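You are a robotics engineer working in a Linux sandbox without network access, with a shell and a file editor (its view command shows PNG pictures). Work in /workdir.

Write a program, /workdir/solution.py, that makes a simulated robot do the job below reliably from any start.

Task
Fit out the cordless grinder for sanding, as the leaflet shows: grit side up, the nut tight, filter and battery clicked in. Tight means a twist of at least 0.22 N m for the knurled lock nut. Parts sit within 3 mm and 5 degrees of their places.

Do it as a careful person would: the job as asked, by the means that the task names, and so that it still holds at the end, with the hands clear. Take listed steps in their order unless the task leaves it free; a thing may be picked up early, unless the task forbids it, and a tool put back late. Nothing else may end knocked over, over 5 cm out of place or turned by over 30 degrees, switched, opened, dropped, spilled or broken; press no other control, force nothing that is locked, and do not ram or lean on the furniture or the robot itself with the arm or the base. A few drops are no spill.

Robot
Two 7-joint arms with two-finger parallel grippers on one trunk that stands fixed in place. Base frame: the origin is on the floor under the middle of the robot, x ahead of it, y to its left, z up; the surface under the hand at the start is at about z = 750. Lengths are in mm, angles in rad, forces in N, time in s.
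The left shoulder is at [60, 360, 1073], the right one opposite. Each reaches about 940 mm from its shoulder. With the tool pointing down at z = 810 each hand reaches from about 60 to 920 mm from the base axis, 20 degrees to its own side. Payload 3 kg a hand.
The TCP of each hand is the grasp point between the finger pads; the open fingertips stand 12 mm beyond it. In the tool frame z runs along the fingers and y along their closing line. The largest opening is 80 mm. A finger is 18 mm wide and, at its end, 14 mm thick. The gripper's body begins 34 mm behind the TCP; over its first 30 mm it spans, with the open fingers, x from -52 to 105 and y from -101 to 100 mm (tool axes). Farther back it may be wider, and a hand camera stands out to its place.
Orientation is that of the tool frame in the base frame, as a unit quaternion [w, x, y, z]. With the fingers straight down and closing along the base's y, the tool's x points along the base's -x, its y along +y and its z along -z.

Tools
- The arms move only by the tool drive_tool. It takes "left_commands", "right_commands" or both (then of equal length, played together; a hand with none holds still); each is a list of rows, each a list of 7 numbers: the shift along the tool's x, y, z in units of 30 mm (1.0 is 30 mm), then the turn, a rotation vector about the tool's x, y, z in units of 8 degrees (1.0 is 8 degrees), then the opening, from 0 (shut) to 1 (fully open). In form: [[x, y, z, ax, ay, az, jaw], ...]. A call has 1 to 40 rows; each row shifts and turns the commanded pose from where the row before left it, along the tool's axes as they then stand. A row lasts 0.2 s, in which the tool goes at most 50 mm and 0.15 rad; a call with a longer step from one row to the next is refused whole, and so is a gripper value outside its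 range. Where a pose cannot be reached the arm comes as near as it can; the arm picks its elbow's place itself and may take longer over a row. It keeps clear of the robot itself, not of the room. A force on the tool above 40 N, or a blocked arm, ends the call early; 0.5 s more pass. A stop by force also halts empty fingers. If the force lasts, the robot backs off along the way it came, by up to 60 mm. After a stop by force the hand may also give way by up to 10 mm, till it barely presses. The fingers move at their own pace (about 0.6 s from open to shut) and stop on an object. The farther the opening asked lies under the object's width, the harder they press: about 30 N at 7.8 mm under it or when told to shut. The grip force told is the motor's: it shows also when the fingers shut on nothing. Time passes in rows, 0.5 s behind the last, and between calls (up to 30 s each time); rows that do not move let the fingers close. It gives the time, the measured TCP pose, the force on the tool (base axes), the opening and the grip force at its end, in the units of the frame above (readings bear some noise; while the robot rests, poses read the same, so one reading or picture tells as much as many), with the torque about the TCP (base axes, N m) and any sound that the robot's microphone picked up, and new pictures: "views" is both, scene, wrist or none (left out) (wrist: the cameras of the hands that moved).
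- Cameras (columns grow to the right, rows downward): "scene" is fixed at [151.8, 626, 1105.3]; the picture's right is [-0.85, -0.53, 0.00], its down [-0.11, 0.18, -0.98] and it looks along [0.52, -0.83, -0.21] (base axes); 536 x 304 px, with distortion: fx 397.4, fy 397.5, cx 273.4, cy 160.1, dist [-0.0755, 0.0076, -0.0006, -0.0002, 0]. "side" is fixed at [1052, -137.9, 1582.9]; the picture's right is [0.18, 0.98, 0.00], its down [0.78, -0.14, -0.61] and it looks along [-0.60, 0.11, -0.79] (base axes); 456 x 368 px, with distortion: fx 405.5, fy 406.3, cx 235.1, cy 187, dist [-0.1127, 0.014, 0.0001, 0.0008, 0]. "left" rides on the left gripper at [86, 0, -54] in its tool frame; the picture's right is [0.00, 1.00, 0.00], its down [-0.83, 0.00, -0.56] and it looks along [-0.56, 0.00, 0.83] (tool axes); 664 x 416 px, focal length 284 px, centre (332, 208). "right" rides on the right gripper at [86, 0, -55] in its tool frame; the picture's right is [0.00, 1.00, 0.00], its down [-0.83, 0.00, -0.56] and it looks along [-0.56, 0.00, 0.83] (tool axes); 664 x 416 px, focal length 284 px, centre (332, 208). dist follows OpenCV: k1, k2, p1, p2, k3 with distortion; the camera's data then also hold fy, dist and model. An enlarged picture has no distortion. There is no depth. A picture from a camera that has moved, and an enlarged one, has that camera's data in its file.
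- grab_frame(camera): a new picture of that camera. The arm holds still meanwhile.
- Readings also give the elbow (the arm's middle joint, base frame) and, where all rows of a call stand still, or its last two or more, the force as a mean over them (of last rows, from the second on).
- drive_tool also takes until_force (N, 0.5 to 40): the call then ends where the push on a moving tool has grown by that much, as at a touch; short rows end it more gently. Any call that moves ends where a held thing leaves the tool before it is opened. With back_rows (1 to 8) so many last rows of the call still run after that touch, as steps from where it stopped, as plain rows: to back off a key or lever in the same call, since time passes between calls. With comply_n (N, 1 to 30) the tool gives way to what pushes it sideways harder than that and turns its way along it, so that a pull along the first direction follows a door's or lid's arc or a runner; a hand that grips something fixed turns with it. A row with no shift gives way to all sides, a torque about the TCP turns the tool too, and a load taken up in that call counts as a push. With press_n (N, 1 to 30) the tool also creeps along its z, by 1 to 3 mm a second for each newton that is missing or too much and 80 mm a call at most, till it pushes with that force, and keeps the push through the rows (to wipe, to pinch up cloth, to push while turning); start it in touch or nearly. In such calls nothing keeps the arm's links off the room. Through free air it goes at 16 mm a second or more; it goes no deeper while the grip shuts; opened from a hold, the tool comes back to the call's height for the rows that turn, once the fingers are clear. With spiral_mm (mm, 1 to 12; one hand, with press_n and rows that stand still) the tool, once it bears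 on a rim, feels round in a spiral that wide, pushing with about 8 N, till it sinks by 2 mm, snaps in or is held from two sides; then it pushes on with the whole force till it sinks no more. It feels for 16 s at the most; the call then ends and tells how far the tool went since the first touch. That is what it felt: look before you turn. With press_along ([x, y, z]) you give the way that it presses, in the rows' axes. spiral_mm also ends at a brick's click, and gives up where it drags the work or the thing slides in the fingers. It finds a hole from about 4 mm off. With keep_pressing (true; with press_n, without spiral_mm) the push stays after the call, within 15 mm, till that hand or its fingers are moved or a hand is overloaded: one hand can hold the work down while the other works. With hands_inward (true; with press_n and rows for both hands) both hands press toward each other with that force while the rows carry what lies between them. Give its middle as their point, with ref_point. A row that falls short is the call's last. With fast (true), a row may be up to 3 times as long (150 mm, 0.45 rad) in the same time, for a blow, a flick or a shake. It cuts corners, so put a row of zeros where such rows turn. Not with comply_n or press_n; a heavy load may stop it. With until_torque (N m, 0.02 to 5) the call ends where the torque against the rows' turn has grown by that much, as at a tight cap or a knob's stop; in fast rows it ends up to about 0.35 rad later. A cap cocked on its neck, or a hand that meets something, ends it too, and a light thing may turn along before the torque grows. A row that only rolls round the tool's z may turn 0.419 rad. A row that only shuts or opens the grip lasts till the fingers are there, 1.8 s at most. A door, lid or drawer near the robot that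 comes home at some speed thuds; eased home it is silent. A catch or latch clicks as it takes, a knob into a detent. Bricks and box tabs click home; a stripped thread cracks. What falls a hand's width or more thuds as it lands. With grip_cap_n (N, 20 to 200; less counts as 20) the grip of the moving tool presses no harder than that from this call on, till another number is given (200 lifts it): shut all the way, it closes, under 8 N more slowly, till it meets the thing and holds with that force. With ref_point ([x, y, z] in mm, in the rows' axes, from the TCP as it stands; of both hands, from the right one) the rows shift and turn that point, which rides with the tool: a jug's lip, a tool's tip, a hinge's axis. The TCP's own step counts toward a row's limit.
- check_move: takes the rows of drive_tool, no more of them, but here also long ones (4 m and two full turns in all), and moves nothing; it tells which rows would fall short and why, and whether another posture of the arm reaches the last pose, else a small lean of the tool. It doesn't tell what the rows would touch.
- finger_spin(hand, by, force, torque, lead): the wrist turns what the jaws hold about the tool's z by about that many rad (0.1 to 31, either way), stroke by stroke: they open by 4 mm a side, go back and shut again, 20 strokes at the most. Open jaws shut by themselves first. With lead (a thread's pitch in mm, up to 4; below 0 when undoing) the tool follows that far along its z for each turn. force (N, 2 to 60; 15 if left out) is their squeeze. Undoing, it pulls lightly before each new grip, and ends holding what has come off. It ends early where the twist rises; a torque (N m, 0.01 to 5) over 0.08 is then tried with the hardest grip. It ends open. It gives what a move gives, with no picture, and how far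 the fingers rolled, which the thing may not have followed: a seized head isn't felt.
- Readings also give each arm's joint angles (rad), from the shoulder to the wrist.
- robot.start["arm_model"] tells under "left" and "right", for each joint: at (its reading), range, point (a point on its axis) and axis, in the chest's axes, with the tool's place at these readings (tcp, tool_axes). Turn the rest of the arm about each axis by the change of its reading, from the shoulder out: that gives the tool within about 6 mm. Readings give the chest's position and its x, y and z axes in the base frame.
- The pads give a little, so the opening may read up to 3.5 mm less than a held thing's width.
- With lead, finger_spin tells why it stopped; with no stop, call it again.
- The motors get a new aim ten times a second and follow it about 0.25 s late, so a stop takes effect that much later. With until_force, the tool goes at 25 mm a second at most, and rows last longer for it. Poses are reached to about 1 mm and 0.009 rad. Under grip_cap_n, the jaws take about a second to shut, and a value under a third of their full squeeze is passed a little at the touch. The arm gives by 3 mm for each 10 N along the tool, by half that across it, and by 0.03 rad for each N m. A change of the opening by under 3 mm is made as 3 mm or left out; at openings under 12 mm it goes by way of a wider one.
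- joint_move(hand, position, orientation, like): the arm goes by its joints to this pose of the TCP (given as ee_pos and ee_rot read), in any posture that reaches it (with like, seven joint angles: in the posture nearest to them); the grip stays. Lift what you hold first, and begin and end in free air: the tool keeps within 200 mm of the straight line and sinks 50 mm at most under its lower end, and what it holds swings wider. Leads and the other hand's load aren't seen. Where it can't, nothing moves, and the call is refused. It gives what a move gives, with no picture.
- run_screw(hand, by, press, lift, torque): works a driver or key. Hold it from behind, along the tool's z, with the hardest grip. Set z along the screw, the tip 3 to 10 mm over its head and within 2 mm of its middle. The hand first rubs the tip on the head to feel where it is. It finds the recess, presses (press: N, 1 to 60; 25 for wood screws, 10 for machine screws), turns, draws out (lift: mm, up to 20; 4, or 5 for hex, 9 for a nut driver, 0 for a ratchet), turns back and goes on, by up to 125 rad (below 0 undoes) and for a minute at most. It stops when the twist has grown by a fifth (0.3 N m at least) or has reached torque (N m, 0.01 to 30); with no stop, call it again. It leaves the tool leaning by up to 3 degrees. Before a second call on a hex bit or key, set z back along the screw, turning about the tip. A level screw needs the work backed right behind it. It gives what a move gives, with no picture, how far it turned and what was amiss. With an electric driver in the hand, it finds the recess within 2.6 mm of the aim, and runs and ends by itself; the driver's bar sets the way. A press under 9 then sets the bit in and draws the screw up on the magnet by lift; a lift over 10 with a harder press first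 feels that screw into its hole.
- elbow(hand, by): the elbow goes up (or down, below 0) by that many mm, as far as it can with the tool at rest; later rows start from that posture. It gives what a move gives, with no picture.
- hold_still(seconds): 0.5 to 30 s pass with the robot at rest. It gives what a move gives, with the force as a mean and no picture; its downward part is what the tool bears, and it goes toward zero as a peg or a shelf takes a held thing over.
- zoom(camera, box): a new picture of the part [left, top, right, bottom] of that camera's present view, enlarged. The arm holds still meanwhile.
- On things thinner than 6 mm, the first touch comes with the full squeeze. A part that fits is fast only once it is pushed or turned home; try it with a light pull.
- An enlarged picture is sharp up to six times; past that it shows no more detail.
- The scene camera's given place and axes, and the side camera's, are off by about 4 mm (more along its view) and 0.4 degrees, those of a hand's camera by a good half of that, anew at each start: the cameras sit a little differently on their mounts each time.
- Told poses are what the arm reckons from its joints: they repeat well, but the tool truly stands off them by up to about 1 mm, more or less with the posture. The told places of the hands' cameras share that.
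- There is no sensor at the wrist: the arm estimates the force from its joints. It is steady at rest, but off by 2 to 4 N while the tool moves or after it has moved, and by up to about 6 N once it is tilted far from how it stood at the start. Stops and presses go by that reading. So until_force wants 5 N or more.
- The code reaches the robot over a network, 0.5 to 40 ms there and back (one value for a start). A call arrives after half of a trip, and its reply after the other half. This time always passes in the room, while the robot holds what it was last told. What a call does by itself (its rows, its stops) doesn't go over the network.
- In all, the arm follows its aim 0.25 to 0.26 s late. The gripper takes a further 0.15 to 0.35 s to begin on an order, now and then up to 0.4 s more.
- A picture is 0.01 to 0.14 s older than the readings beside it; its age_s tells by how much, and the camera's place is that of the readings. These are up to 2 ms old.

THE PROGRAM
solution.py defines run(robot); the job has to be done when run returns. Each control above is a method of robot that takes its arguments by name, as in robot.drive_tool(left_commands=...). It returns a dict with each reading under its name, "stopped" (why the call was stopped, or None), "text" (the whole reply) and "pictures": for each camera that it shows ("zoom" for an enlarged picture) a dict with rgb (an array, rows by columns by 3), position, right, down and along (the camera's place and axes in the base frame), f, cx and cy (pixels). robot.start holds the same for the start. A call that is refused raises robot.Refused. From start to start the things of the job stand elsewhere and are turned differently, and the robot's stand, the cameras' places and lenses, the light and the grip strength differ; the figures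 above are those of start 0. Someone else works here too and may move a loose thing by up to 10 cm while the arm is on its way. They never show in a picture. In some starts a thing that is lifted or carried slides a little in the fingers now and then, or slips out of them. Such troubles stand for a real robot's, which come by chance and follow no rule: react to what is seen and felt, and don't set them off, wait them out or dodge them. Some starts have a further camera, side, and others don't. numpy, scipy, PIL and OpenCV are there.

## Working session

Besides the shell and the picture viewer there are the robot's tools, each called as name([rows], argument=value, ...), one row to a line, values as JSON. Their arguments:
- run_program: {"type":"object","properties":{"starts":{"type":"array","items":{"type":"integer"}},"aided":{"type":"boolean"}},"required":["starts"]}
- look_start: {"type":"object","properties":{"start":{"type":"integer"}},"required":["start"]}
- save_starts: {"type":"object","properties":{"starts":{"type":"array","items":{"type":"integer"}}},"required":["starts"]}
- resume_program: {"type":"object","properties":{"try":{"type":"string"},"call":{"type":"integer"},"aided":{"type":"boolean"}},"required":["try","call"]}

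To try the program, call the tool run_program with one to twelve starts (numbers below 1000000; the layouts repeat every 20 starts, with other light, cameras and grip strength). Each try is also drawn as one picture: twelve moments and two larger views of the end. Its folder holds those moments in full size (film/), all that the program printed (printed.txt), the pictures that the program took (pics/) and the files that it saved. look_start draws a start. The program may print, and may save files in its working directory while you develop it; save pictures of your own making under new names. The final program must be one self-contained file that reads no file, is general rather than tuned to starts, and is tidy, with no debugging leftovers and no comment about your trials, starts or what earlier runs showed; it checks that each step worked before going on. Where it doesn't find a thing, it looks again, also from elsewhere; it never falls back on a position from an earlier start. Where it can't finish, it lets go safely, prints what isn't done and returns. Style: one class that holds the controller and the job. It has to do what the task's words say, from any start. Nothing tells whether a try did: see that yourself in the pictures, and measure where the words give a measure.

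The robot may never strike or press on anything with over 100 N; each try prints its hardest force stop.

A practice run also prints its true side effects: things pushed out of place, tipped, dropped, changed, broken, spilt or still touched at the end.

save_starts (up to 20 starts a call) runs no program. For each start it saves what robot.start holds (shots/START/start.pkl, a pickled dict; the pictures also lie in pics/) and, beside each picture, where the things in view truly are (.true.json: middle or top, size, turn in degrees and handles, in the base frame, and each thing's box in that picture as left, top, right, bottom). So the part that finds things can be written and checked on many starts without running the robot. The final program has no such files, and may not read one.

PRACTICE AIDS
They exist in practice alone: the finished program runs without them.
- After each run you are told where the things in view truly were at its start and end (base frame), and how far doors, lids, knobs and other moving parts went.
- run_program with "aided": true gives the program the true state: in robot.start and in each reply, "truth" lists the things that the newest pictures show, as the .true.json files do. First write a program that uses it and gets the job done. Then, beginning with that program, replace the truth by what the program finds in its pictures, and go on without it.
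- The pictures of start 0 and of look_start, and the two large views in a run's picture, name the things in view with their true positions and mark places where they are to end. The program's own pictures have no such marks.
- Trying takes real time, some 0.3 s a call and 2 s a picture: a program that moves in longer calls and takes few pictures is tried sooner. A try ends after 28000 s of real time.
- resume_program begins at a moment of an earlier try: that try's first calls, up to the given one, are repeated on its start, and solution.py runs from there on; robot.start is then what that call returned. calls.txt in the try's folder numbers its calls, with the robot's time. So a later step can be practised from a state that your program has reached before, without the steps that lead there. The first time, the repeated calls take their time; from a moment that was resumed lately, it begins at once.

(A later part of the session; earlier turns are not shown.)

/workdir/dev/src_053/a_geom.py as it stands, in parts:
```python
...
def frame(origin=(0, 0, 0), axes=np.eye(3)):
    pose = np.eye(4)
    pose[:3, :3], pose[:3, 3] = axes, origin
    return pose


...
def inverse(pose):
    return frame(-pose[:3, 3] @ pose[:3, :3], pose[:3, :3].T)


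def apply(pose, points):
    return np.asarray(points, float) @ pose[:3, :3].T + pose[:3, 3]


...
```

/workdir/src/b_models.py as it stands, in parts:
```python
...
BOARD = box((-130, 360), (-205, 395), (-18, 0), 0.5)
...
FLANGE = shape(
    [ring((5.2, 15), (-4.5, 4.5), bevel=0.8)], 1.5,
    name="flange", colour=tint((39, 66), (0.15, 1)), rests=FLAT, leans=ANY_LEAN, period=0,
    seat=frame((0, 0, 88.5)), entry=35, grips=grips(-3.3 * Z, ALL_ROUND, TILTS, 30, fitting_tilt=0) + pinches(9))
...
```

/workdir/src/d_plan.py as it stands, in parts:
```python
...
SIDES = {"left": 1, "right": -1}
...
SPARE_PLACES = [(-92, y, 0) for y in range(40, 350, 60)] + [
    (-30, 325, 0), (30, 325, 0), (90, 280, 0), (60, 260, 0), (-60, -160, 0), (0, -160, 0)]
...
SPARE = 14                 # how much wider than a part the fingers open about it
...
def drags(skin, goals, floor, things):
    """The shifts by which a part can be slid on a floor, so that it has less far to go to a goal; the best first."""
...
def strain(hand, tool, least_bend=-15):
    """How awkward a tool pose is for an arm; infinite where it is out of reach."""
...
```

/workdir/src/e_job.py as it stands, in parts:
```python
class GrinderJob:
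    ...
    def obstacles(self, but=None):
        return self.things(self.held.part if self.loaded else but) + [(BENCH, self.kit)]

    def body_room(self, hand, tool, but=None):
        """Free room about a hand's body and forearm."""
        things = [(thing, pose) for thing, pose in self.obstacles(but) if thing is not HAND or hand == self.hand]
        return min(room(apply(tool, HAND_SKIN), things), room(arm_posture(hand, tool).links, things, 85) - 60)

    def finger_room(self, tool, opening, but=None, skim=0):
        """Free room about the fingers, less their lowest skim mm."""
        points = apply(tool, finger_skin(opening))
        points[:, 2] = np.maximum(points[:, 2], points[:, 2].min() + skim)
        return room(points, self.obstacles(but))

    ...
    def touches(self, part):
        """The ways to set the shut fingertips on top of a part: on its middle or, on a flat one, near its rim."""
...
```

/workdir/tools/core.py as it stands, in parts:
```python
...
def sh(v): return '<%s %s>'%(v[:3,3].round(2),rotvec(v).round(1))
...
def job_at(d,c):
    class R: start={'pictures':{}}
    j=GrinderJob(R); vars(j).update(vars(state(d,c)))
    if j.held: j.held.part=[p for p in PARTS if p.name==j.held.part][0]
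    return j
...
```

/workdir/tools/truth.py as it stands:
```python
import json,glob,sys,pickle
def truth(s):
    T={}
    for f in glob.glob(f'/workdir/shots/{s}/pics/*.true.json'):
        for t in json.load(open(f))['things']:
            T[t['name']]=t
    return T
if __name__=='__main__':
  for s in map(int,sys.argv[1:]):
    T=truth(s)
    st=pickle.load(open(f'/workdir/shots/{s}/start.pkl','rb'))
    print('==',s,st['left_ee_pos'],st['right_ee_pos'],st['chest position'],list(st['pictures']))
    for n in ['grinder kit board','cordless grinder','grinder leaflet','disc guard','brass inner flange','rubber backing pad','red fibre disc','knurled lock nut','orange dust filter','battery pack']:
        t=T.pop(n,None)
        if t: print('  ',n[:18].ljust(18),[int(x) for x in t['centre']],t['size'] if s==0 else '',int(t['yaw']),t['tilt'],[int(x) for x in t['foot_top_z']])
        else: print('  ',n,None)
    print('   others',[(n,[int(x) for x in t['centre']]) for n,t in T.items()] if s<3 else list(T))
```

```bash
cd /workdir && sed -n 521,996p src/e_job.py
```

```text
                return

    def set_down(self, target):
        self.travel(self.carrying(target, 40))
        self.sight_held()
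        self.line_up(target, 8)
        self.drive(self.carrying(target, -1), step=2, until_force=7)
        self.release()

    def plan_move(self, part, shunned=None):
        """A plan to put a part down where there is room about it, upright if possible, or None.

        A ring that stands on its edge may be taken from either face.
        """
        place = self.places[part.name]
        for face in EITHER_FACE if not part.period and place[2, 2] < 0.3 else FLAT:
            self.places[part.name] = place @ face
            plan = self.choose_grip(part, self.spare_places(part, place @ face, shunned), fitting=False)
            if plan:
                return plan
        self.places[part.name] = place
        return None

    def move_aside(self, part, shunned=None):
        plan = self.approach(part, lambda part: self.plan_move(part, shunned))
        if plan:
            self.take(part, plan)
            self.set_down(plan.target)
        return bool(plan)

    def touches(self, part):
        """The ways to set the shut fingertips on top of a part: on its middle or, on a flat one, near its rim."""
        place = self.places[part.name]
        middle, top = apply(place, part.middle), relief(np.eye(4), [(part, place)])
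        offsets = [0 * X] + [40 * turn(Z, a)[:3, 0] for a in range(0, 360, 45) if part.by_rim]
        for hand, offset, yaw, tilt in itertools.product(SIDES, offsets, range(0, 360, 30), (15, 0, -20, -45)):
            tool = grips(middle + offset, [yaw], [tilt], 0)[0].pose
            tips = apply(tool, FINGER_SKIN)
            tool = frame((top(tips) - tips[:, 2]).max() * Z) @ tool
            grip = Record(pose=inverse(place) @ frame(4 * Z) @ tool, width=-SPARE)
            cost = self.awkwardness(hand, self.kit @ place @ grip.pose, grip, part) - tilt / 20 + 3 * offset.any()
            if cost < np.inf:
                yield Record(hand=hand, grip=grip, opening=0, tool=tool, cost=cost)

    def plan_drag(self, part):
        """A way to slide a part under the shut fingertips: toward the open, or a flat one to the board's edge."""
        def is_free(hand, tool):
            return (strain(hand, tool) < 8 and self.finger_room(tool, 0, part, 6) > 2
                    and self.body_room(hand, tool, part) > 4)

        skin = apply(self.places[part.name], part.skin)
        if skin[:, 2].min() > -5:
            floor, goals = BOARD, EDGE_PLACES if part.by_rim else SPARE_PLACES
        elif part.by_rim:
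            return None
        else:
            floor, goals = BENCH_TOP, BENCH_PLACES
        others = [(thing, inverse(self.kit) @ pose) for thing, pose in self.obstacles(but=part)]
        shifts = drags(skin, np.array(goals), floor, others)[:6]
        touches = list(self.touches(part)) if shifts else []
        for shift in shifts if touches else ():
            for touch in touches:
                touch.shift = 0 * X
                for step in np.linspace(0 * X, shift, int(np.linalg.norm(shift) / 6) + 2):
                    if not is_free(touch.hand, self.kit @ frame(step) @ touch.tool):
                        break
                    touch.shift = step
                touch.merit = np.linalg.norm(touch.shift) - touch.cost
            if best(touches).merit > 12:
                return best(touches)
        return None

    def drag(self, part):
        """Slide a part to where it is easier to grip; tell whether there was a way to."""
        plan = self.approach(part, self.plan_drag)
        if plan:
            if not self.nudge(-12 * Z, until_force=6)["stopped"]:
                raise RuntimeError(f"the fingers do not feel the {part.name}")
            start, axes = self.tool, self.kit[:3, :3]
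            self.drive(frame(axes @ plan.shift) @ start, step=4, until_force=24,
                       press_n=9, press_along=(-start[2, :3]).tolist())
            self.places[part.name] = frame((self.tool - start)[:3, 3] @ axes * (1, 1, 0)) @ self.places[part.name]
            self.go(frame(15 * Z) @ self.tool, step=5)
            self.back_off()
            self.find(part)
        return bool(plan)

    def blocks(self, other, part):
        """Whether a part could be gripped if the other one were gone."""
        place = self.places.pop(other.name)
        plan = self.plan_rim(part) if part.by_rim else self.plan_move(part)
        self.places[other.name] = place
        return bool(plan)

    def make_room(self, part):
        """Do one thing toward getting a good grip on a part: move it, move a neighbour, or slide it."""
        spot, neighbours = self.places[part.name][:3, 3], self.neighbours(part, NEIGHBOURLY)
        if not (self.move_aside(part)
                or any(self.blocks(other, part) and self.move_aside(other, spot) for other in neighbours)
                or self.drag(part) or any(self.move_aside(other, spot) for other in neighbours)):
            raise RuntimeError(f"there is no room to grip the {part.name}")

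    def fetch(self, part):
        """Take a part in a grip that serves for fitting it, and give the seat to go to."""
        planner, take = (self.plan_rim, self.take_by_rim) if part.by_rim else (self.plan_fitting, self.take)
        for _ in range(6):
            plan = self.approach(part, planner)
            if plan:
                take(part, plan)
                return plan.target
            self.make_room(part)
        raise RuntimeError(f"no grip serves for fitting the {part.name}")

    def off_post(self, part, hand, side, flip):
        """The flattest way to tip a part up on its post from one side: grips with open fingers, then shut ones.

        The thin disc binds on the post's pin if it is pushed, so the fingers draw back a little as they rise.
        """
        place, path = self.kit @ self.levelled(part) @ side, []
        for lift in range(0, 21, 5):
            for slope in range(40, 73, 4):
                grip = rim_grip(part, lift, slope, 3)
                grip.pose[0, 3] -= lift / 10 * (part is DISC)
                tool = place @ grip.pose @ flip
                if strain(hand, tool) < np.inf and self.body_room(hand, tool) > 6:
                    path.append(grip)
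                    break
            else:
                return None
        return Record(path=path, off=[rim_grip(part, lift, slope) for lift in np.linspace(24, slope, 5)],
                      depth=RIM_DEPTH, merit=-slope / 4 - self.effort(hand, tool))

    def off_rest(self, part, hand, side, flip):
        """The deepest and straightest way to take a part that leans or juts out, and to raise it about its far edge.

        Fingers that shut askew squeeze the disc out, and jam a steep part against the board.
        Where there is a stop behind the part, they first push it there and tip it up till it lies along them.
        """
        place, others = self.kit @ self.places[part.name] @ side, self.things(but=part)
        stops = [frame(way * X) for way in range(12)
                 if room(apply(place, [(RIM_RADIUS + way + 1, 0, part.underside + 3)]), others, 0) < 0]
        steepest = 72 if stops else 16 if place[2, 0] < -0.4 else 48 if part is DISC else 64
        choices = itertools.product((13, 10, 7), range(0, steepest + 1, 8))
        for depth, slope in sorted(choices, key=lambda choice: choice[1] - 6 * choice[0]):
            grip = rim_grip(part, 0, slope, 2, depth)
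            tool = place @ grip.pose @ flip
            if strain(hand, tool) == np.inf or self.finger_room(tool, grip.width + 6) <= 1:
                continue
            path, off = [grip], [rim_grip(part, a, slope, 0, depth, RIM_RADIUS) for a in np.linspace(0, slope, 7)[1:]]
            for lift in range(0, slope - 7, 4) if stops else ():
                step = rim_grip(part, lift, slope, 2 + lift / 8, depth, RIM_RADIUS)
                off = [Record(pose=stops[0] @ step.pose, width=step.width)]
                path += off
            way = [(tool @ frame(-STAND_OFF * Z), grip.width + 6)]
            way += [(place @ step.pose @ flip, step.width) for step in [grip] + path[1::4] + off[::-2]]
            if self.finger_room(place @ path[-1].pose @ flip, 0, part) > -2 and all(
                    strain(hand, pose) < np.inf and self.body_room(hand, pose, part) > 5
                    and self.finger_room(pose, width, part) > 1 for pose, width in way):
                return Record(path=path, off=off, depth=depth, merit=depth - slope / 6 - self.effort(hand, tool))
        return None

    def plan_rim(self, part):
        """The easiest hand and sides from which to take a flat part by its rim and bring it to its seat, or None."""
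        plans, over = [], 0 if self.places[part.name][2, 2] > 0 else 180
        face = about((part.underside + part.thickness / 2) * Z, turn(X, over))
        for hand, roll in itertools.product(SIDES, (0, 180)):
            seats, flip = [], turn(Z, roll + over)
            for seat in (part.seat @ turn(Z, yaw) for yaw in range(25, 156, 10)):
                tool = self.kit @ frame(6 * Z) @ seat @ rim_grip(part, 0, 0).pose @ turn(Z, roll)
                free = min(self.body_room(hand, tool, part), 9)
                if free - strain(hand, tool) > -8:
                    seats.append(Record(pose=seat, merit=free - self.effort(hand, tool)))
            for side in (turn(Z, yaw) @ face for yaw in range(-175, 180, 10) if seats):
                plan = (self.off_post if self.is_on_post(part) else self.off_rest)(part, hand, side, flip)
                if plan:
                    for grip in plan.path + plan.off:
                        grip.pose = side @ grip.pose @ flip
                    plan.merit += best(seats).merit + max(self.plan_watch(OTHER[hand]).merit, -20)
                    plans.append(Record(hand=hand, roll=roll, grip=plan.path[0], opening=plan.path[0].width + 6,
                                        target=best(seats).pose, **vars(plan)))
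        return best(plans) if plans else None

    def take_by_rim(self, part, plan):
        """With one finger under a flat part's rim, close on that and lift the part."""
        place = self.kit @ self.levelled(part)
        for grip in plan.path:
            self.jaw[self.hand] = grip.width
            self.drive(*3 * [place @ grip.pose], step=3, turn_step=2)
        self.grip(0)
        self.drive(*(place @ grip.pose for grip in plan.off), step=2, until_force=22)
        self.go(frame(30 * Z) @ self.tool, step=5, until_force=22)
        if self.opening < part.thickness / 5:
            raise self.mishap(place @ plan.grip.pose, f"the fingers did not get hold of the {part.name}")
        del self.places[part.name]
        wedged = min((rim_grip(part, 0, skew, 0, plan.depth) for skew in range(45)),
                     key=lambda grip: abs(grip.width - self.opening))
        self.held = Record(part=part, hand=self.hand, pose=inverse(wedged.pose @ turn(Z, plan.roll)),
                           width=self.opening, target=plan.target)
        self.sight_held()

    # ------------------------------------------------------------ fitting

    def height_over(self, seat):
        return (self.held_place() - seat)[2, 3]

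    def lower(self, part, seat, home):
        """Lower the held part till it is at most home over its seat; where it stands on a rim, try beside that."""
        clear = part.entry + 4
        self.travel(self.carrying(seat, clear + (14 if part.period == 0 else 28)))
        self.sight_kit(self.sight_held())
        for offset in FEELERS:
            self.line_up(seat, clear)
            aimed = frame(offset) @ seat
            self.go(self.carrying(aimed, clear - 1))
            self.drive(self.carrying(aimed, -0.5), step=1, until_force=7)
            self.sight_held()
            if self.height_over(seat) < home:
                return
            self.go(frame((clear - self.height_over(seat) + 2) * Z) @ self.tool, step=5)
        raise RuntimeError(f"the {part.name} does not go onto its seat")

    def slide_on(self, part):
        """Fit a part that lies loosely on its seat."""
        self.lower(part, self.fetch(part), 2)
        self.release()

    def fit_guard(self, part):
        """The guard overhangs its ring: drawn back against the collar, it binds there and stays level."""
        self.lower(part, self.fetch(part), 2)
        self.nudge(3 * Y, until_force=7)
        self.release()

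    def prop_guard(self):
        """Raise the tipped guard's wall with the left hand's fingertips, and keep it up."""
        tipped, level = (frame(apply(pose, GUARD_BACK)) @ PROP for pose in (self.places[GUARD.name], GUARD.seat))
        self.use("left")
        self.jaw[self.hand] = 0
        self.travel(self.kit @ frame((0, 8, 40)) @ tipped)
        self.sight_kit()
        self.go(self.kit @ frame(6 * Y) @ tipped, step=10)
        self.nudge(-9 * Y, until_force=5)
        self.nudge((level - tipped)[:3, 3] - 1.5 * Y, until_force=7)

    def level_guard(self, tilt):
        """Grip the tipped guard's ring from the front, draw it down and bind it against the collar again."""
        self.use("right")
        if tilt > 7.5:
            self.prop_guard()
        self.hand, self.jaw["right"] = "right", 58
        self.travel(self.kit @ frame(-60 * Y) @ RING_GRIP)
        self.sight_kit()
        self.go(self.kit @ frame(-12 * Y) @ RING_GRIP, step=8)
        self.drive(self.kit @ RING_GRIP, step=2, until_force=7)
        if gap(self.tool, self.kit @ RING_GRIP)[0] < 3:
            self.grip(42)
        if tilt > 7.5:
            self.hand = "left"
            self.go(self.kit @ frame(10 * Y) @ inverse(self.kit) @ self.tool, step=3)
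            self.use("right")
        self.nudge((0, -0.5, -5), until_force=12)
        self.nudge(6 * Y, until_force=12)
        self.grip(58)
        self.go(self.tool @ frame(-12 * Z), self.kit @ frame(-60 * Y) @ RING_GRIP, step=6)

    def plan_watch(self, hand):
        """The easiest pose from which a hand's camera looks nearly straight down on the spindle."""
        options = []
        for lean, yaw in itertools.product((12, 18, 24), (80, 50, 20, -10)):
            pose = aim(apply(self.kit, SPINDLE_TOP * Z), 270, lean, -yaw * SIDES[hand])
            options.append(Record(pose=pose, merit=yaw / 20 - lean / 2 - self.effort(hand, pose)))
        return best(options)

    def watch_spindle(self):
        """Let the other hand's camera look down on the spindle, if it can get there."""
        plan = self.plan_watch(self.other)
        if plan.merit > -np.inf:
            self.hand = self.other
            self.jaw[self.hand] = 80
            self.travel(plan.pose)
            self.sight_kit()
            self.sight_spindle(self.picture(apply(self.kit, SPINDLE.skin)))
            self.hand, self.watch = self.other, self.kit

    def settle(self, pose, height=0):
        """Nudge the hand till the held part stands closely over a pose."""
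        for _ in range(8):
            self.go(self.carrying(pose, height), step=4, turn_step=3)
            if np.linalg.norm((self.held_place() - pose)[:2, 3]) < 0.35:
                return

    def lay_on(self, part):
        """Bring the pad or the disc down over the spindle and draw the fingers off its rim."""
        seat = self.held.target if self.held else self.fetch(part)
        for slant in np.arange(0, 12, 0.5):
            pose = frame(RIM_RADIUS * np.sin(np.radians(slant)) * Z) @ seat @ frame(slant / 30 * X) @ turn(Y, slant)
            fingers = apply(pose @ inverse(self.held.pose), finger_skin(self.opening + 2))
            if part is PAD or fingers[np.hypot(*fingers.T[:2]) < RIM_RADIUS + 1, 2].min() > seat[2, 3]:
                break
        over = SPINDLE_TOP - pose[2, 3] + 3
        self.use(self.held.hand)
        self.travel(self.carrying(frame(-65 * seat[:3, 0]) @ pose, over + 12))
        self.watch_spindle()
        self.travel(self.carrying(pose, over + 12))
        self.sight_spindle(self.picture(apply(self.kit, SPINDLE.skin)), (1.5, 1.5, 1.5))
        for offset in FEELERS:
            aimed = frame(offset) @ pose
            for _ in range(2):
                self.sight_held()
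                self.settle(aimed, over)
            for height in (max(over - 8, 0), 0 if slant else 2):
                self.drive(self.carrying(aimed, height), step=1, until_force=7)
                self.sight_held()
            if self.height_over(pose) < min(over - 5, 8):
                break
            self.go(frame((over + 4 - self.height_over(pose)) * Z) @ self.tool, step=4)
        else:
            raise RuntimeError(f"the {part.name} does not go over the spindle")
        self.places[part.name], self.held, self.watch = seat, None, None
        self.grip(self.opening + 4)
        self.go(frame(-30 * (self.kit @ seat)[:3, 0]) @ self.tool, step=3)
        self.hand = self.other

    def spin(self, by):
        """Turn the nut on by so many rad, and tell whether it has become tight."""
        stopped = self.call("finger_spin", hand=self.hand, by=by, force=20, torque=TIGHT, lead=PITCH)["stopped"]
        self.jaw[self.hand] = self.opening
        if stopped and "rose to the torque" not in stopped:
            raise RuntimeError(stopped)
        return bool(stopped)

    def screw_on(self, part):
        """Put the nut on the spindle, unless it is there already, and make it tight.

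        The hand sinks with the nut, so it is raised after each turn to keep the fingertips off the disc.
        """
        if np.linalg.norm(self.places[part.name][:2, 3]) > 3:
            self.lower(part, self.fetch(part), 9.9)
            self.nudge(-Z)
            self.places[part.name], self.held = self.held_place(), None
            self.spin(2 * np.pi)
        else:
            self.use("right")
            self.jaw[self.hand] = 50
            self.travel(self.kit @ frame((NUT_GRIP_Z + STAND_OFF) * Z) @ DOWN)
        centre = apply(self.kit, [*self.places[part.name][:2, 3], NUT_GRIP_Z])
        for _ in range(12):
            self.go(frame(centre, fingers_down(self.tool)[:3, :3]), step=5, until_force=12)
            if self.spin(2 * np.pi):
                self.fast.append(part.name)
                return self.back_off()
        raise RuntimeError(f"the {part.name} did not become tight")

    def click_in(self, part):
        """Fit a part that has to be pressed home."""
        seat = self.fetch(part)
        self.sounds = ""
        self.lower(part, seat, 12)
        for force in (14, 22, 28, 34):
            if "snap" not in self.sounds:
                self.nudge(-24 * Z, until_force=force)
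        if "snap" not in self.sounds:
            raise RuntimeError(f"the {part.name} does not click in")
        self.fast.append(part.name)
        self.release()

    # ------------------------------------------------------------ the job

    def inspect(self, part):
        """Measure a part that should be on its seat."""
        seat = part.seat
        poses = [about(GUARD_PIVOT, turn(X, -tilt)) @ seat for tilt in range(0, 15 if part is GUARD else 1, 2)]
        for way in (None, 250, 200, 320):
            if way:
                self.look_at(seat[:3, 3], way)
            views = [self.picture(apply(self.kit @ seat, part.skin))]
            found = best_pose(part, [(self.kit @ pose, grid(3, 1)) for pose in poses], views, self.things(but=part),
                              (2, 2, 2, 3, 3, 3), 1.5)
            if found.merit > (LIKELY if way else SURE):
                self.places[part.name] = inverse(self.kit) @ found.pose
                return
        self.lose(part)
        raise RuntimeError(f"the {part.name} is not on its seat")

    def is_fitted(self, part):
        place = self.places.get(part.name)
        if place is None or part.name in FASTENED and part.name not in self.fast:
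            return False
        way = np.linalg.norm(apply(place, part.middle) - apply(part.seat, part.middle))
        return way < 6 and angle(place[:3, 2], Z) < (20 if part is GUARD else 5)

    def keep_guard_level(self):
        for _ in range(4):
            self.look_at(GUARD.seat[:3, 3], 250)
            self.inspect(GUARD)
            tilt = angle(self.places[GUARD.name][:3, 2], Z)
            if tilt < 3:
                return
            self.level_guard(tilt)
        raise RuntimeError("the guard does not stay level")

    def let_go(self):
        """Put the held part down on a free place of the board or, failing that, on whatever is below it."""
        part, place = self.held.part, self.held_place()
        grip = Record(pose=inverse(self.held.pose), width=self.opening)
        targets = [Record(pose=pose, cost=cost + gap(place, pose)[1] / 120
                          + self.awkwardness(self.hand, self.carrying(pose, 3), grip, part))
                   for pose, cost in self.spare_places(part, place)]
        for target in sorted(targets, key=lambda target: target.cost)[:3]:
            if self.held and target.cost < np.inf:
                self.attempt(self.set_down, target.pose)
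        if self.held:
            self.drive(frame((BENCH_Z + 15 - self.tool[2, 3]) * Z) @ self.tool, step=4, until_force=7)
            self.release()

    def recover(self, keep):
        """Get the hands clear after a failed step, and put down what is held unless it is to be kept."""
        self.watch = None
        for self.hand in self.other, self.hand:
            if not self.loaded and self.finger_room(self.tool, self.opening) < 20:
                self.attempt(self.back_off)
        if self.held:
            self.hand = self.held.hand
            if not (self.attempt(self.sight_held) and keep) and self.held:
                self.let_go()

    def install(self, part, step):
        """Fit a part by a step, and check it; after a failure, find the part again and start over."""
        for attempt in range(ATTEMPTS):
            try:
                if attempt:
                    self.recover(keep=part.by_rim)
                if not self.held and (attempt or part.name in self.lost):
                    self.find(part)
                if not self.is_fitted(part):
                    step(part)
                self.inspect(part)
                if self.is_fitted(part):
                    return
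                raise RuntimeError("it does not sit rightly")
            except RuntimeError as trouble:
                print(f"Fitting the {part.name}: {trouble}.")
        raise RuntimeError(f"the {part.name} could not be fitted")

    def attempt(self, action, *arguments):
        """Run an action whose failure does not end the job, and tell whether it worked."""
        try:
            action(*arguments)
        except RuntimeError as trouble:
            print(f"Trouble: {trouble}.")
            return False
        return True

    def run(self):
        steps = (self.fit_guard, self.slide_on, self.lay_on, self.lay_on, self.screw_on, self.click_in, self.click_in)
        level = False
        if self.attempt(self.set_up):
            self.attempt(self.survey)
            for part, step in zip(PARTS, steps):
                if not self.attempt(self.install, part, step):
                    self.attempt(self.recover, False)
                    break
                self.fitted.append(part.name)
                if part is GUARD or NUT.name in self.fitted:
                    level = self.attempt(self.keep_guard_level)
                if part.by_rim:
                    self.attempt(self.park, self.hand)
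            for hand in self.hand, self.other:
                self.attempt(self.park, hand)
        undone = [part.name for part in PARTS if part.name not in self.fitted or part is GUARD and not level]
        print("Not in place: " + ", ".join(undone) + "." if undone else "The grinder is fitted out.")


def run(robot):
    GrinderJob(robot).run()
```

```bash
cd /workdir && cat src/b_models.py && cat /tmp/t.py; cat tools/core.py; ls runs/060_start18 runs/060_start18/film
```

```text
# ---------------------------------------------------------------- the things of the job

def tint(hue, saturation, value=(0.08, 9)):
    """A test for pixels of a colour, on white-balanced HSV."""
    def test(hsv):
        h, s, v = np.moveaxis(hsv, -1, 0)
        return (((h - hue[0]) % 360 <= hue[1] - hue[0]) & (s >= saturation[0]) & (s <= saturation[1])
                & (v >= value[0]) & (v <= value[1]))
    return test


def grey(value):
    green, plain = tint((75, 175), (0.065, 1), (0.2, 9)), tint((0, 360), (0, 0.33), value)
    return lambda hsv: plain(hsv) & ~green(hsv)


# The kit's frame: on the board's top under the spindle, y along the grinder to its battery, z up.
BENCH_Z = 750
BOARD = box((-130, 360), (-205, 395), (-18, 0), 0.5)
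DISC_POST, PAD_POST = np.array([110, 45, 36]), np.array([110, 180, 28])
SPINDLE_TOP, POST_RADIUS, RIM_RADIUS = 119, 12.9, 49.9
RIM_DEPTH = 13  # how far the fingers reach over the rim of the pad and of the disc
SPINDLE = shape([ring(4.1, (112, SPINDLE_TOP)), ring(4.8, (80, 116), bevel=0.5)], spacing=0.8, rough=0.3)
KIT = shape([
    BOARD, *SPINDLE.solids, ring(20, (70, 84), bevel=2.5), ring(29, (66, 71.7), bevel=1),
    box(3.5, (-25, -19), (70, 82), 0.7),                                             # key
    ring(31, (12, 66), bevel=5, drawn=False), box(27, (0, 56), (14, 69), 9, drawn=False),
    box(27.9, (38, 200), (14, 70), 9), box(7.1, (81, 119), (69, 70.3)),              # body, label
    box((-33, -27), (80, 108), (34, 52), drawn=False),                               # switch
    box(17.7, (123, 127), (68, 72.7), 1.5), box(17.7, (173, 177), (68, 72.7), 1.5),  # filter's ribs
    box(29, (189.8, 200.2), (11, 72), 2), box(28.9, (198, 250), (10, 16), 1),        # battery's seat
    *mirrored(box((15.6, 26), (199, 207), (16, 68), 0.8)),
    *mirrored(box((29.6, 44), (-4, 29.6), (0, 44), 0.5)),                            # cradle
    *mirrored(box((29.6, 44), (175, 199), (0, 44), 0.5)),
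    box(20, (-46, -32.8), (0, 52), 0.5), box(24, (250.8, 262), (0, 15), 0.5),
    ring(POST_RADIUS, (0, 36), DISC_POST[:2]), ring(4, (36, 43), DISC_POST[:2], drawn=False),
    ring(POST_RADIUS, (0, 28), PAD_POST[:2]), ring(4, (28, 36), PAD_POST[:2], drawn=False),
    box((83, 127), (340, 360), (0, 7.5), 0.5),                                       # guard's rest
], spacing=4)
EMPTY_BOARD = Record(solids=[BOARD])
PURPLE = tint((262, 345), (0.11, 1), (0.15, 9))
PURPLE_MIDDLE = np.array([0, 110, 60])
LEAFLET = shape([box((0, 120), 210, (0, 328))], spacing=50)
LEAFLET_POSE = frame((163, 95, 2)) @ turn(Y, 35)

# Edges of a finger as its hand's camera sees them; y counts from the face of the pad.
FINGER_EDGES = np.array([
    [(8.75, 9.6, -4.5), (8.75, 9.6, 8.5)], [(8.75, 14.55, -4.5), (8.75, 14.55, 8.5)],
    [(8.2, 0.5, 10.45), (8.2, 13.5, 10.45)], [(-8.75, 0.5, -5.3), (-8.75, 7.5, -5.3)],
    [(8, 8.45, -5.3), (-8, 8.45, -5.3)], [(8.75, 16.3, -6), (8.75, 25, -19)],
    [(-8.75, 0, -4.8), (-8.75, 0, 1)]])


def finger_solids(opening, margin=0.0):
    """The two fingers in the tool frame."""
    side = opening / 2
    return [*mirrored(box(8.8 + margin, (side - margin, side + 14.6 + margin), (-5.5 - margin, 12 + margin)), 1),
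            *mirrored(box(10 + margin, (side + 8, side + 21 + margin), (-15, -5)), 1),
            *mirrored(box(10.5 + margin, (side + 12, side + 26.5 + margin), (-36, -14)), 1)]


# The rest of the hand: body, wrist, counterweight, camera and its bracket.
HAND = Record(solids=[
    box(21, 101, (-95, -34), 5), box(28, 99, (-160, -85), 8), ring(34, (-112, -80)), ring(46, (-190, -108)),
    box((-52, -21), 17, (-83, -46)), box((68, 105), 15, (-84, -46), 8), box((21, 70), 7, (-98, -64))])
HAND_SKIN = np.vstack([surface_samples(solid, 6 if solid.centre[2] > -70 else 14) for solid in HAND.solids])
FINGER_SKIN = np.vstack([surface_samples(solid, 5) for solid in finger_solids(0.01)])
CAMERA = frame((86, 0, -54.5), np.column_stack([Y, (-0.827, 0, -0.562), (-0.562, 0, 0.827)]))
DOWN, LEVEL = turn(Y, 180), frame(axes=np.column_stack([Y, Z, X]))
TIP, HEEL = 12.3, -5.3  # where a finger's pad ends and begins along the tool's z


def finger_skin(opening):
    return FINGER_SKIN + np.sign(FINGER_SKIN) * Y * opening / 2


def grips(point, yaws, tilts, width, cost=0.0, fitting_tilt=45):
    """Grips in a part's frame whose fingertips reach down to a point, tilted about the closing line.

    Those tilted by more than fitting_tilt only serve to set the part down for another grip.
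    """
    found = []
    for yaw, tilt in itertools.product(yaws, tilts):
        share = np.clip(tilt / 45, -1, 1)
        rise = 8.8 * (1 - abs(share)) * abs(np.sin(np.radians(tilt)))
        pose = frame(point + rise * Z) @ turn(Z, yaw) @ DOWN @ turn(Y, tilt) @ frame((8.8 * share, 0, -TIP))
        found.append(Record(pose=pose, width=width, cost=cost + abs(tilt) / 10, fits=abs(tilt) <= fitting_tilt))
    return found


def girdle(points, yaws, width, reaches=(8,)):
    """Grips from all round a closing line, for turning a part over; the fingertips reach so far beyond a point."""
    return [Record(pose=frame(point) @ turn(Z, yaw) @ turn(Y, a) @ frame((reach - TIP) * Z), width=width, fits=False,
                   cost=8 if reach > 0 else 40)
            for point, yaw, a, reach in itertools.product(points, yaws, ALL_ROUND, reaches)]


def pinches(width):
    """Grips on the faces of a ring that stands on its edge."""
    return [Record(pose=turn(Z, a) @ turn(X, side) @ frame(-TIP * Z), width=width, fits=False, cost=8)
            for a in ALL_ROUND for side in (-90, 90)]


def rim_grip(part, lift, slope, play=0.0, depth=RIM_DEPTH, pivot=POST_RADIUS):
    """A grip that reaches by depth over the -x rim of a flat round part, in the frame in which that rested.

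    The lower finger has tipped the part by lift about a pivot beyond its middle, the fingers
    point down by slope, and the upper one stands off the part by play.
    """
    skew = np.radians(slope - lift)
    width = depth * np.tan(skew) + (part.thickness + play) / np.cos(skew)
    rim = apply(about(pivot * X, turn(Y, lift)), (-RIM_RADIUS, 0, part.underside))
    return Record(pose=frame(rim) @ turn(Y, slope) @ LEVEL @ frame((0, width / 2, depth - TIP)), width=width)


# rests: how a part lies on a flat top; leans: how it may tip over an edge;
# period: the turn about its z after which it looks the same (0 for round parts);
# twins: turns after which it looks nearly the same;
# seat: its place in the kit's frame; entry: how far above that it first meets the grinder.
FLAT, EITHER_FACE, ANY_LEAN = [np.eye(4)], [np.eye(4), turn(X, 180)], range(10, 81, 10)
ANY_FACE = [turn(X, a) for a in (0, 90, 180, 270)] + [turn(Y, 90), turn(Y, -90)]
ON_EDGE = [turn(Z, a) @ turn(X, 90) for a in range(0, 180, 15)]
ALL_ROUND, TILTS = range(0, 360, 15), range(-45, 46, 15)
ORANGE = tint((15, 36), (0.42, 1), (0.15, 9))
GRIT, BACKING = tint((-10, 24), (0.15, 0.8)), tint((195, 235), (0.17, 0.7))
GUARD = shape(
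    [ring((20.5, 23.9), (0, 9.8), arc=166.7), ring((23.8, 54.1), (8, 9.5), arc=90),
     ring((54.1, 56), (8, 33.6), arc=90)],
    name="guard", colour=grey((0, 0.78)), rests=[turn(X, a) for a in (0, -13, -90, 180)], leans=(12, 24), period=360,
    seat=frame((0, 0, 72)), entry=12,
    grips=[grip for yaw in range(-60, 61, 20) for grip in
           grips(apply(turn(Z, yaw), (0, 55, 14)), (yaw, yaw + 180), (-20, 0, 20), 4, abs(yaw) / 40)]
    + girdle([(0, 0, 2)], (-90, 90), 48, (4,)))
GUARD_PIVOT = np.array([0, 24, 72])  # the rear edge of the seated guard's ring, about which it may tip
GUARD_BACK = np.array([0, 56, 33.6])  # the top of its wall's middle
PROP = frame((0, 8.8, 4)) @ turn(Z, -90) @ DOWN
RING_GRIP = frame((0, -1, 86)) @ turn(X, 6) @ frame(axes=np.column_stack([Z, X, Y])) @ frame(-TIP * Z)
FLANGE = shape(
    [ring((5.2, 15), (-4.5, 4.5), bevel=0.8)], 1.5,
    name="flange", colour=tint((39, 66), (0.15, 1)), rests=FLAT, leans=ANY_LEAN, period=0,
    seat=frame((0, 0, 88.5)), entry=35, grips=grips(-3.3 * Z, ALL_ROUND, TILTS, 30, fitting_tilt=0) + pinches(9))
PAD = shape(
    [ring((5.2, RIM_RADIUS), (10, 14), bevel=0.8), ring((5.2, 15), (0, 3), bevel=0.5),
     *(ring((5.2, radius), (z, 10.5), drawn=False) for radius, z in ((22, 4), (31, 6), (40, 8)))],
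    name="backing pad", colour=grey((0, 0.95)), rests=EITHER_FACE, leans=ANY_LEAN, period=0,
    seat=frame((0, 0, 93)), entry=26, by_rim=True, underside=10, thickness=4,
    twins=[about(12 * Z, turn(X, 180))])
DISC = shape(
    [ring((5.6, RIM_RADIUS), (0, 1.5))],
    name="fibre disc", colour=lambda hsv: GRIT(hsv) | BACKING(hsv), rests=FLAT, leans=ANY_LEAN, period=0,
    seat=frame((0, 0, 107)), entry=12, by_rim=True, underside=0, thickness=1.5)
NUT = shape(
    [ring((5.3, 17.4), (-6, 6), bevel=0.3)], 1.5, rough=1.1,
    name="lock nut", colour=grey((0.1, 9)), rests=FLAT, leans=ANY_LEAN, period=0,
    seat=frame((0, 0, 114.5)), entry=10.5, grips=grips(-4.3 * Z, ALL_ROUND, TILTS, 36, fitting_tilt=0) + pinches(12))
FILTER = shape(
    [box(32, 22, (34.5, 36.5), 0.5), *mirrored(box((29.7, 32), 22, (0, 36), 0.5)), box(4, 15, (35, 49), 1.2)],
    name="filter", colour=ORANGE, rests=ANY_FACE + [turn(Y, 156), turn(Y, 204)], leans=(20,), period=180,
    seat=frame((0, 150, 38.2)), entry=32,
    grips=(grips(37.7 * Z, (-90, 90), TILTS, 8, fitting_tilt=30) + girdle([(0, 0, 22)], (-90, 90), 64)
           + girdle([(-27, 0, 31), (27, 0, 31)], (0, 180), 44)))
BATTERY = shape(
    [box(28, 21, 38, 1.5), box(15, (-27, -18), (-38, 14), 1.5), box(13, (20, 21.2), (17, 31))],
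    name="battery", colour=grey((0, 0.78)), rests=ANY_FACE, leans=(11, 22), period=360,
    button=np.array([(x, 21.6, z) for x in (-9, 0, 9) for z in (21, 24, 27)]),
    seat=frame((0, 229, 54)), entry=56,
    twins=[turn(X, a) @ turn(Z, b) for a in (0, 180) for b in (0, 90, 180, 270) if a or b],
    grips=(grips(10 * Z, (-90, 90), range(-75, 76, 15), 56, fitting_tilt=0)
           + grips(15.5 * Z, (0, 180), range(-75, 76, 15), 43, 2, fitting_tilt=-1)
           + girdle([-18 * Z, 0 * Z, 18 * Z], (-90, 90), 56, (8, -7))
           + girdle([(0, -3, -18), (0, -3, 0)], (0, 180), 48, (8, -12))))
PARTS = [GUARD, FLANGE, PAD, DISC, NUT, FILTER, BATTERY]
FASTENED = [NUT.name, FILTER.name, BATTERY.name]


def is_small_ring(part):
    return part is FLANGE or part is NUT


exec(open('/workdir/tools/core.py').read())
for d,c,pl,rm in(('052_start2',204,frame((96,-17,0)),('filter','lock nut')),('052_start10',218,frame((96,-17,0)),('filter','lock nut')),('052_start10',218,frame((-75,100,0)),()),('052_start3',206,frame((0,-110,0)),('lock nut',)),('052_start2',204,frame((100,110,0)),())):
    j=job_at('/workdir/runs/'+d,c)
    for h in SIDES: j.reading[h+'_ee_pos']=REST[h]; j.reading[h+'_ee_rot']=[0,0,1,0]
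    if pl is not None: j.places[DISC.name]=pl
    for k in rm: del j.places[k]
    print(d,sh(j.kit),sh(pl))
    for i in range(6):
        t=time.time(); p=j.plan_rim(DISC)
        if p: print(' rim',p.hand,p.depth,p.grip.width,sh(j.places[DISC.name]@p.grip.pose),p.merit); break
        t1=time.time(); p=j.plan_drag(DISC)
        if not p: print(' none'); break
        print(' drag',p.hand,sh(p.tool),p.tool[:3,2],p.shift,round(p.cost,1),'t %.0f %.0f'%(t1-t,time.time()-t1)); j.places[DISC.name]=frame(p.shift)@j.places[DISC.name]
import glob,pickle,sys,json,time
for _f in sorted(glob.glob('/workdir/src/*.py')): exec(compile(open(_f).read(),_f,'exec'))
np.set_printoptions(precision=2, suppress=True, linewidth=170)
def rpose(r,h):
    q=r[h+'_ee_rot']; return frame(r[h+'_ee_pos'],Rotation.from_quat([*q[1:],q[0]]).as_matrix())
def load(f,mount=None):
    p=pickle.load(open(f,'rb')); r=p['read']
    h=min(('left','right'),key=lambda h:np.linalg.norm(np.array(r[h+'_ee_pos'])-p['position']))
    v=make_view(p,rpose(r,h),r[h+'_opening'],np.eye(4),np.eye(4) if mount is None else mount[h]); v.hand=h; v.name=f; v.truth=p.get('truth'); v.pic=p
    return v
def draw(v,things,others=(),sc=1,gain=1.4):
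    im=(255*(v.rgb[:,:,::-1]/255)**(1/gain)).astype(np.uint8); im=cv2.resize(im,None,fx=sc,fy=sc,interpolation=cv2.INTER_CUBIC)
    for i,(s,p) in enumerate(things):
        P,A,rim=visible_edges(s,p,v,[t for j,t in enumerate(things) if j!=i]+list(others))
        for q,r in zip(project(v,P)[0],rim): cv2.circle(im,tuple(np.round(((q+.5)*sc-.5)*8).astype(int)),6,(0,0,255) if r else (255,255,0),-1,cv2.LINE_AA,3)
    return im[::-1,::-1].copy()
def mont(ims,cols,out='/tmp/m.png'):
    H=max(i.shape[0] for i in ims);W=max(i.shape[1] for i in ims)
    M=np.zeros((-(-len(ims)//cols)*H,cols*W,3),np.uint8)
    for k,i in enumerate(ims): M[k//cols*H:k//cols*H+i.shape[0],k%cols*W:k%cols*W+i.shape[1]]=i
    cv2.imwrite(out,M)

import os
sys.path.insert(0,'/workdir/tools')
from truth import truth
TN={'guard':'disc guard','flange':'brass inner flange','backing pad':'rubber backing pad','fibre disc':'red fibre disc','lock nut':'knurled lock nut','filter':'orange dust filter','battery':'battery pack'}
def run_pics(d):
    """pictures of a run, with readings if there is a record"""
    fs=[f for f in sorted(glob.glob(d+'/pics/*.png'),key=lambda f:int(os.path.basename(f).split('_')[0])) if not os.path.basename(f).startswith('000')]
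    out=[]
    if os.path.exists(d+'/rec.pkl'):
        st,log=pickle.load(open(d+'/rec.pkl','rb')); read=dict(st); base=min(pickle.load(open(d+'/states.pkl','rb'))) if os.path.exists(d+'/states.pkl') else 0; i=len(fs)-sum(len(r['pictures']) for n,k,r in log if not isinstance(r,str))
        for c,(n,k,r) in enumerate(log):
            if isinstance(r,str): continue
            read.update(r)
            for cam,p in r['pictures'].items():
                h=k['camera']; out.append(Record(file=fs[i],p=p,hand=h,tool=rpose(read,h),opening=read[h+'_opening'],call=c+1+base,zoom=cam=='zoom',truth={t['name']:t for t in r.get('truth') or []})); i+=1
    else:
        h=None
        for f in fs:
            p=json.load(open(f[:-4]+'.json')); c=f[:-4].split('_')[-1]; h=h if c=='zoom' else c
            cam=frame(p['position'],np.column_stack([p[k] for k in('right','down','along')]))
            out.append(Record(file=f,p=p,hand=h,tool=cam@inverse(CAMERA),opening=79.9,call=0,zoom=c=='zoom',truth={}))
    return out
def pview(q,cams=None):
    p=dict(q.p); p['rgb']=cv2.imread(q.file)[:,:,::-1]
    v=make_view(p,q.tool,q.opening,**(cams[q.hand] if cams else {})); v.name=q.file; return v
def run_setup(d):
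    P=run_pics(d); c=d+'/setup.pkl'
    if not os.path.exists(c):
        cams={}
        for h in('left','right'):
            v=pview([q for q in P if q.hand==h][0]); cams[h]=dict(mount=find_mount(v)[0],white=white_of(v))
        kit=find_kit([pview([q for q in P if q.hand==h][0],cams) for h in cams]).pose
        pickle.dump((cams,kit),open(c,'wb'))
    return (P,*pickle.load(open(c,'rb')))
def fixed(kit): return [(KIT,kit),(LEAFLET,kit@LEAFLET_POSE),(PAD,kit@frame(PAD_POST)),(DISC,kit@frame(DISC_POST))]
import zlib
def state(d,c):
    return Record(**pickle.loads(zlib.decompress(pickle.load(open(d+'/states.pkl','rb'))[c])))
def sh(v): return '<%s %s>'%(v[:3,3].round(2),rotvec(v).round(1))
def gv(d,name):
    q=[q for q in run_pics(d) if name in q.file][0]; S=pickle.load(open(d+'/states.pkl','rb')); s=state(d,q.call)
    return pview(q,s.cameras),s
def job_at(d,c):
    class R: start={'pictures':{}}
    j=GrinderJob(R); vars(j).update(vars(state(d,c)))
    if j.held: j.held.part=[p for p in PARTS if p.name==j.held.part][0]
    return j
def cv_(d,c):
    q=[q for q in run_pics(d) if q.call==c][0]; return pview(q,state(d,c).cameras)
runs/060_start18:
calls.txt
film
film.png
log.txt
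pics
printed.txt
rec.pkl
solution.py
states.pkl

runs/060_start18/film:
00_0s.png
01_28s.png
02_48s.png
03_67s.png
04_83s.png
05_103s.png
06_115s.png
07_140s.png
08_158s.png
09_194s.png
10_219s.png
11_258s.png
```

```bash
cd /workdir && cat tools/show.py; python3 tools/show.py 060_start18 1 2 100 146 && cat > /tmp/u.py <<'E'
exec(open('/workdir/tools/core.py').read())
j=job_at('/workdir/runs/060_start18',148)
print(sh(j.kit),{k:sh(v) for k,v in j.places.items()})
part=FLANGE
pl=j.places[part.name]
res=[]
for hand in SIDES:
  for g in part.grips:
    tool=j.kit@pl@g.pose
    s=strain(hand,tool)
    if s==np.inf or tool[2,2]>-0.42: continue
    fr=min(j.finger_room(tool@frame(-b*Z),g.width+SPARE,part,6) for b in (0,22,45))
    br=min(j.body_room(hand,tool@frame(-b*Z)) for b in (0,22,45))
    f0=j.finger_room(tool,g.width+SPARE,part)
    res.append((min(2*fr,br),hand,sh(g.pose),tool[:3,2].round(2),round(s,1),round(fr,1),round(br,1),round(f0,1)))
for r in sorted(res,key=lambda r:-r[0])[:12]: print(r)
T=list(j.touches(part)); print(len(T))
for t in sorted(T,key=lambda t:t.cost)[:5]: print(t.hand,t.tool[:3,2],t.cost)
skin=apply(pl,part.skin)
others=[(thing, inverse(j.kit) @ pose) for thing, pose in j.obstacles(but=part)]
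print(drags(skin,np.array(SPARE_PLACES),BOARD,others)[:6])
E
python3 /tmp/u.py
```

```text
# show.py run scale cols calls...
exec(open('/workdir/tools/core.py').read())
d='/workdir/runs/'+sys.argv[1]; P=run_pics(d); cs=[int(c) for c in sys.argv[4:]] or [q.call for q in P]
ims=[]
for q in P:
    if q.call in cs:
        im=draw(pview(q),[],sc=float(sys.argv[2])); cv2.putText(im,str(q.call)+q.hand[0],(5,15),0,.5,(0,255,255)); ims.append(im)
mont(ims,int(sys.argv[3]))Traceback (most recent call last):
  File "/workdir/tools/show.py", line 8, in <module>
    mont(ims,int(sys.argv[3]))
    ~~~~^^^^^^^^^^^^^^^^^^^^^^
  File "<string>", line 18, in mont
ValueError: max() iterable argument is empty
python3.13: can't open file '/tmp/u.py': [Errno 2] No such file or directory
```

View /tmp/m.png

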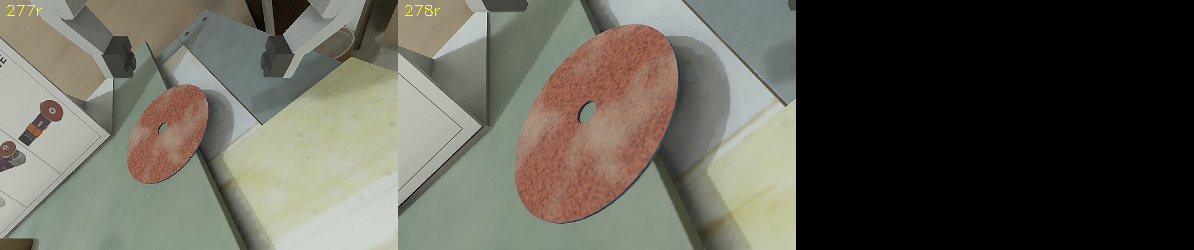

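```bash
cd /workdir && python3 tools/show.py 060_start18 1 2 101 147 ; cat > /tmp/u.py <<'E'
exec(open('/workdir/tools/core.py').read())
j=job_at('/workdir/runs/060_start18',148)
print(sh(j.kit),{k:sh(v) for k,v in j.places.items()})
part=FLANGE
pl=j.places[part.name]
res=[]
for hand in SIDES:
  for g in part.grips:
    tool=j.kit@pl@g.pose
    s=strain(hand,tool)
    if s==np.inf or tool[2,2]>-0.42: continue
    fr=min(j.finger_room(tool@frame(-b*Z),g.width+SPARE,part,6) for b in (0,22,45))
    br=min(j.body_room(hand,tool@frame(-b*Z)) for b in (0,22,45))
    f0=j.finger_room(tool,g.width+SPARE,part)
    res.append((min(2*fr,br),hand,sh(g.pose),tool[:3,2].round(2),round(s,1),round(fr,1),round(br,1),round(f0,1)))
for r in sorted(res,key=lambda r:-r[0])[:12]: print(r)
T=list(j.touches(part)); print(len(T))
for t in sorted(T,key=lambda t:t.cost)[:5]: print(t.hand,t.tool[:3,2],t.cost)
skin=apply(pl,part.skin)
others=[(thing, inverse(j.kit) @ pose) for thing, pose in j.obstacles(but=part)]
print(drags(skin,np.array(SPARE_PLACES),BOARD,others)[:6])
E
python3 /tmp/u.py
```

```text
<[654.81  19.27 768.33] [-0.2 -0.1 -0.1]> {'backing pad': '<[109.99 179.8   28.49] [-0.  0.  0.]>', 'fibre disc': '<[111.42  44.4   35.57] [ 0.1  0.5 -0. ]>', 'battery': '<[  3.76 342.43  19.12] [-58.2  84.2 -84.5]>', 'filter': '<[ 107.41 -106.78   -2.65] [-0.5 -0.3  0.3]>', 'guard': '<[ 0.56  0.84 72.  ] [-0.4  0.   0.3]>', 'flange': '<[-76.92  24.55   3.53] [0.8 1.6 2.8]>', 'lock nut': '<[-91.73 277.4    7.22] [-0.5  0.9 60. ]>'}
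(np.float64(1.3576407049984667), 'left', '<[-1.03  0.28 11.75] [ 19.6 148.9  -5.3]>', array([ 0.46, -0.1 , -0.88]), np.float64(5.8), np.float64(6.3), np.float64(1.4), np.float64(0.3))
(np.float64(1.3576407049984667), 'right', '<[-1.03  0.28 11.75] [ 19.6 148.9  -5.3]>', array([ 0.46, -0.1 , -0.88]), np.float64(2.0), np.float64(6.3), np.float64(1.4), np.float64(0.3))
(np.float64(1.2517292436471834), 'left', '<[-1.03  0.28 11.75] [168.8 -22.2  45.2]>', array([ 0.46, -0.1 , -0.88]), np.float64(6.0), np.float64(6.3), np.float64(1.3), np.float64(0.3))
(np.float64(1.2517292436471834), 'right', '<[-1.03  0.28 11.75] [168.8 -22.2  45.2]>', array([ 0.46, -0.1 , -0.88]), np.float64(0.4), np.float64(6.3), np.float64(1.3), np.float64(0.3))
(np.float64(0.7289618431726291), 'left', '<[-2.39  0.64 11.62] [159.8 -21.   66.2]>', array([ 0.67, -0.14, -0.73]), np.float64(7.3), np.float64(6.2), np.float64(0.7), np.float64(0.2))
(np.float64(0.7289618431726291), 'right', '<[-2.39  0.64 11.62] [159.8 -21.   66.2]>', array([ 0.67, -0.14, -0.73]), np.float64(0.3), np.float64(6.2), np.float64(0.7), np.float64(0.2))
(np.float64(0.3659404669649504), 'left', '<[-0.93  0.53 11.75] [ 39.  145.5 -10.4]>', array([ 0.42, -0.22, -0.88]), np.float64(13.7), np.float64(6.3), np.float64(0.4), np.float64(0.5))
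(np.float64(0.3659404669649504), 'right', '<[-0.93  0.53 11.75] [ 39.  145.5 -10.4]>', array([ 0.42, -0.22, -0.88]), np.float64(3.1), np.float64(6.3), np.float64(0.4), np.float64(0.5))
(np.float64(0.3585673961198239), 'right', '<[-2.14  1.24 11.62] [151.2 -40.5  62.6]>', array([ 0.61, -0.32, -0.73]), np.float64(0.3), np.float64(6.2), np.float64(0.4), np.float64(0.4))
(np.float64(0.18892368284984684), 'left', '<[-2.14 -1.24 11.62] [-151.2  -40.5  -62.6]>', array([ 0.58,  0.39, -0.72]), np.float64(0.3), np.float64(2.5), np.float64(0.2), np.float64(-0.5))
(np.float64(0.18892368284984684), 'right', '<[-2.14 -1.24 11.62] [-151.2  -40.5  -62.6]>', array([ 0.58,  0.39, -0.72]), np.float64(26.1), np.float64(2.5), np.float64(0.2), np.float64(-0.5))
(np.float64(-0.35029147241413483), 'left', '<[-2.47  0.   11.62] [166.3  -0.   68.9]>', array([ 0.69,  0.04, -0.73]), np.float64(0.3), np.float64(5.9), np.float64(-0.4), np.float64(-0.1))
0
[array([-15.08,  15.45,   0.  ]), array([-15.08,   5.45,   0.  ]), array([-5.08, 15.45,  0.  ])]
```

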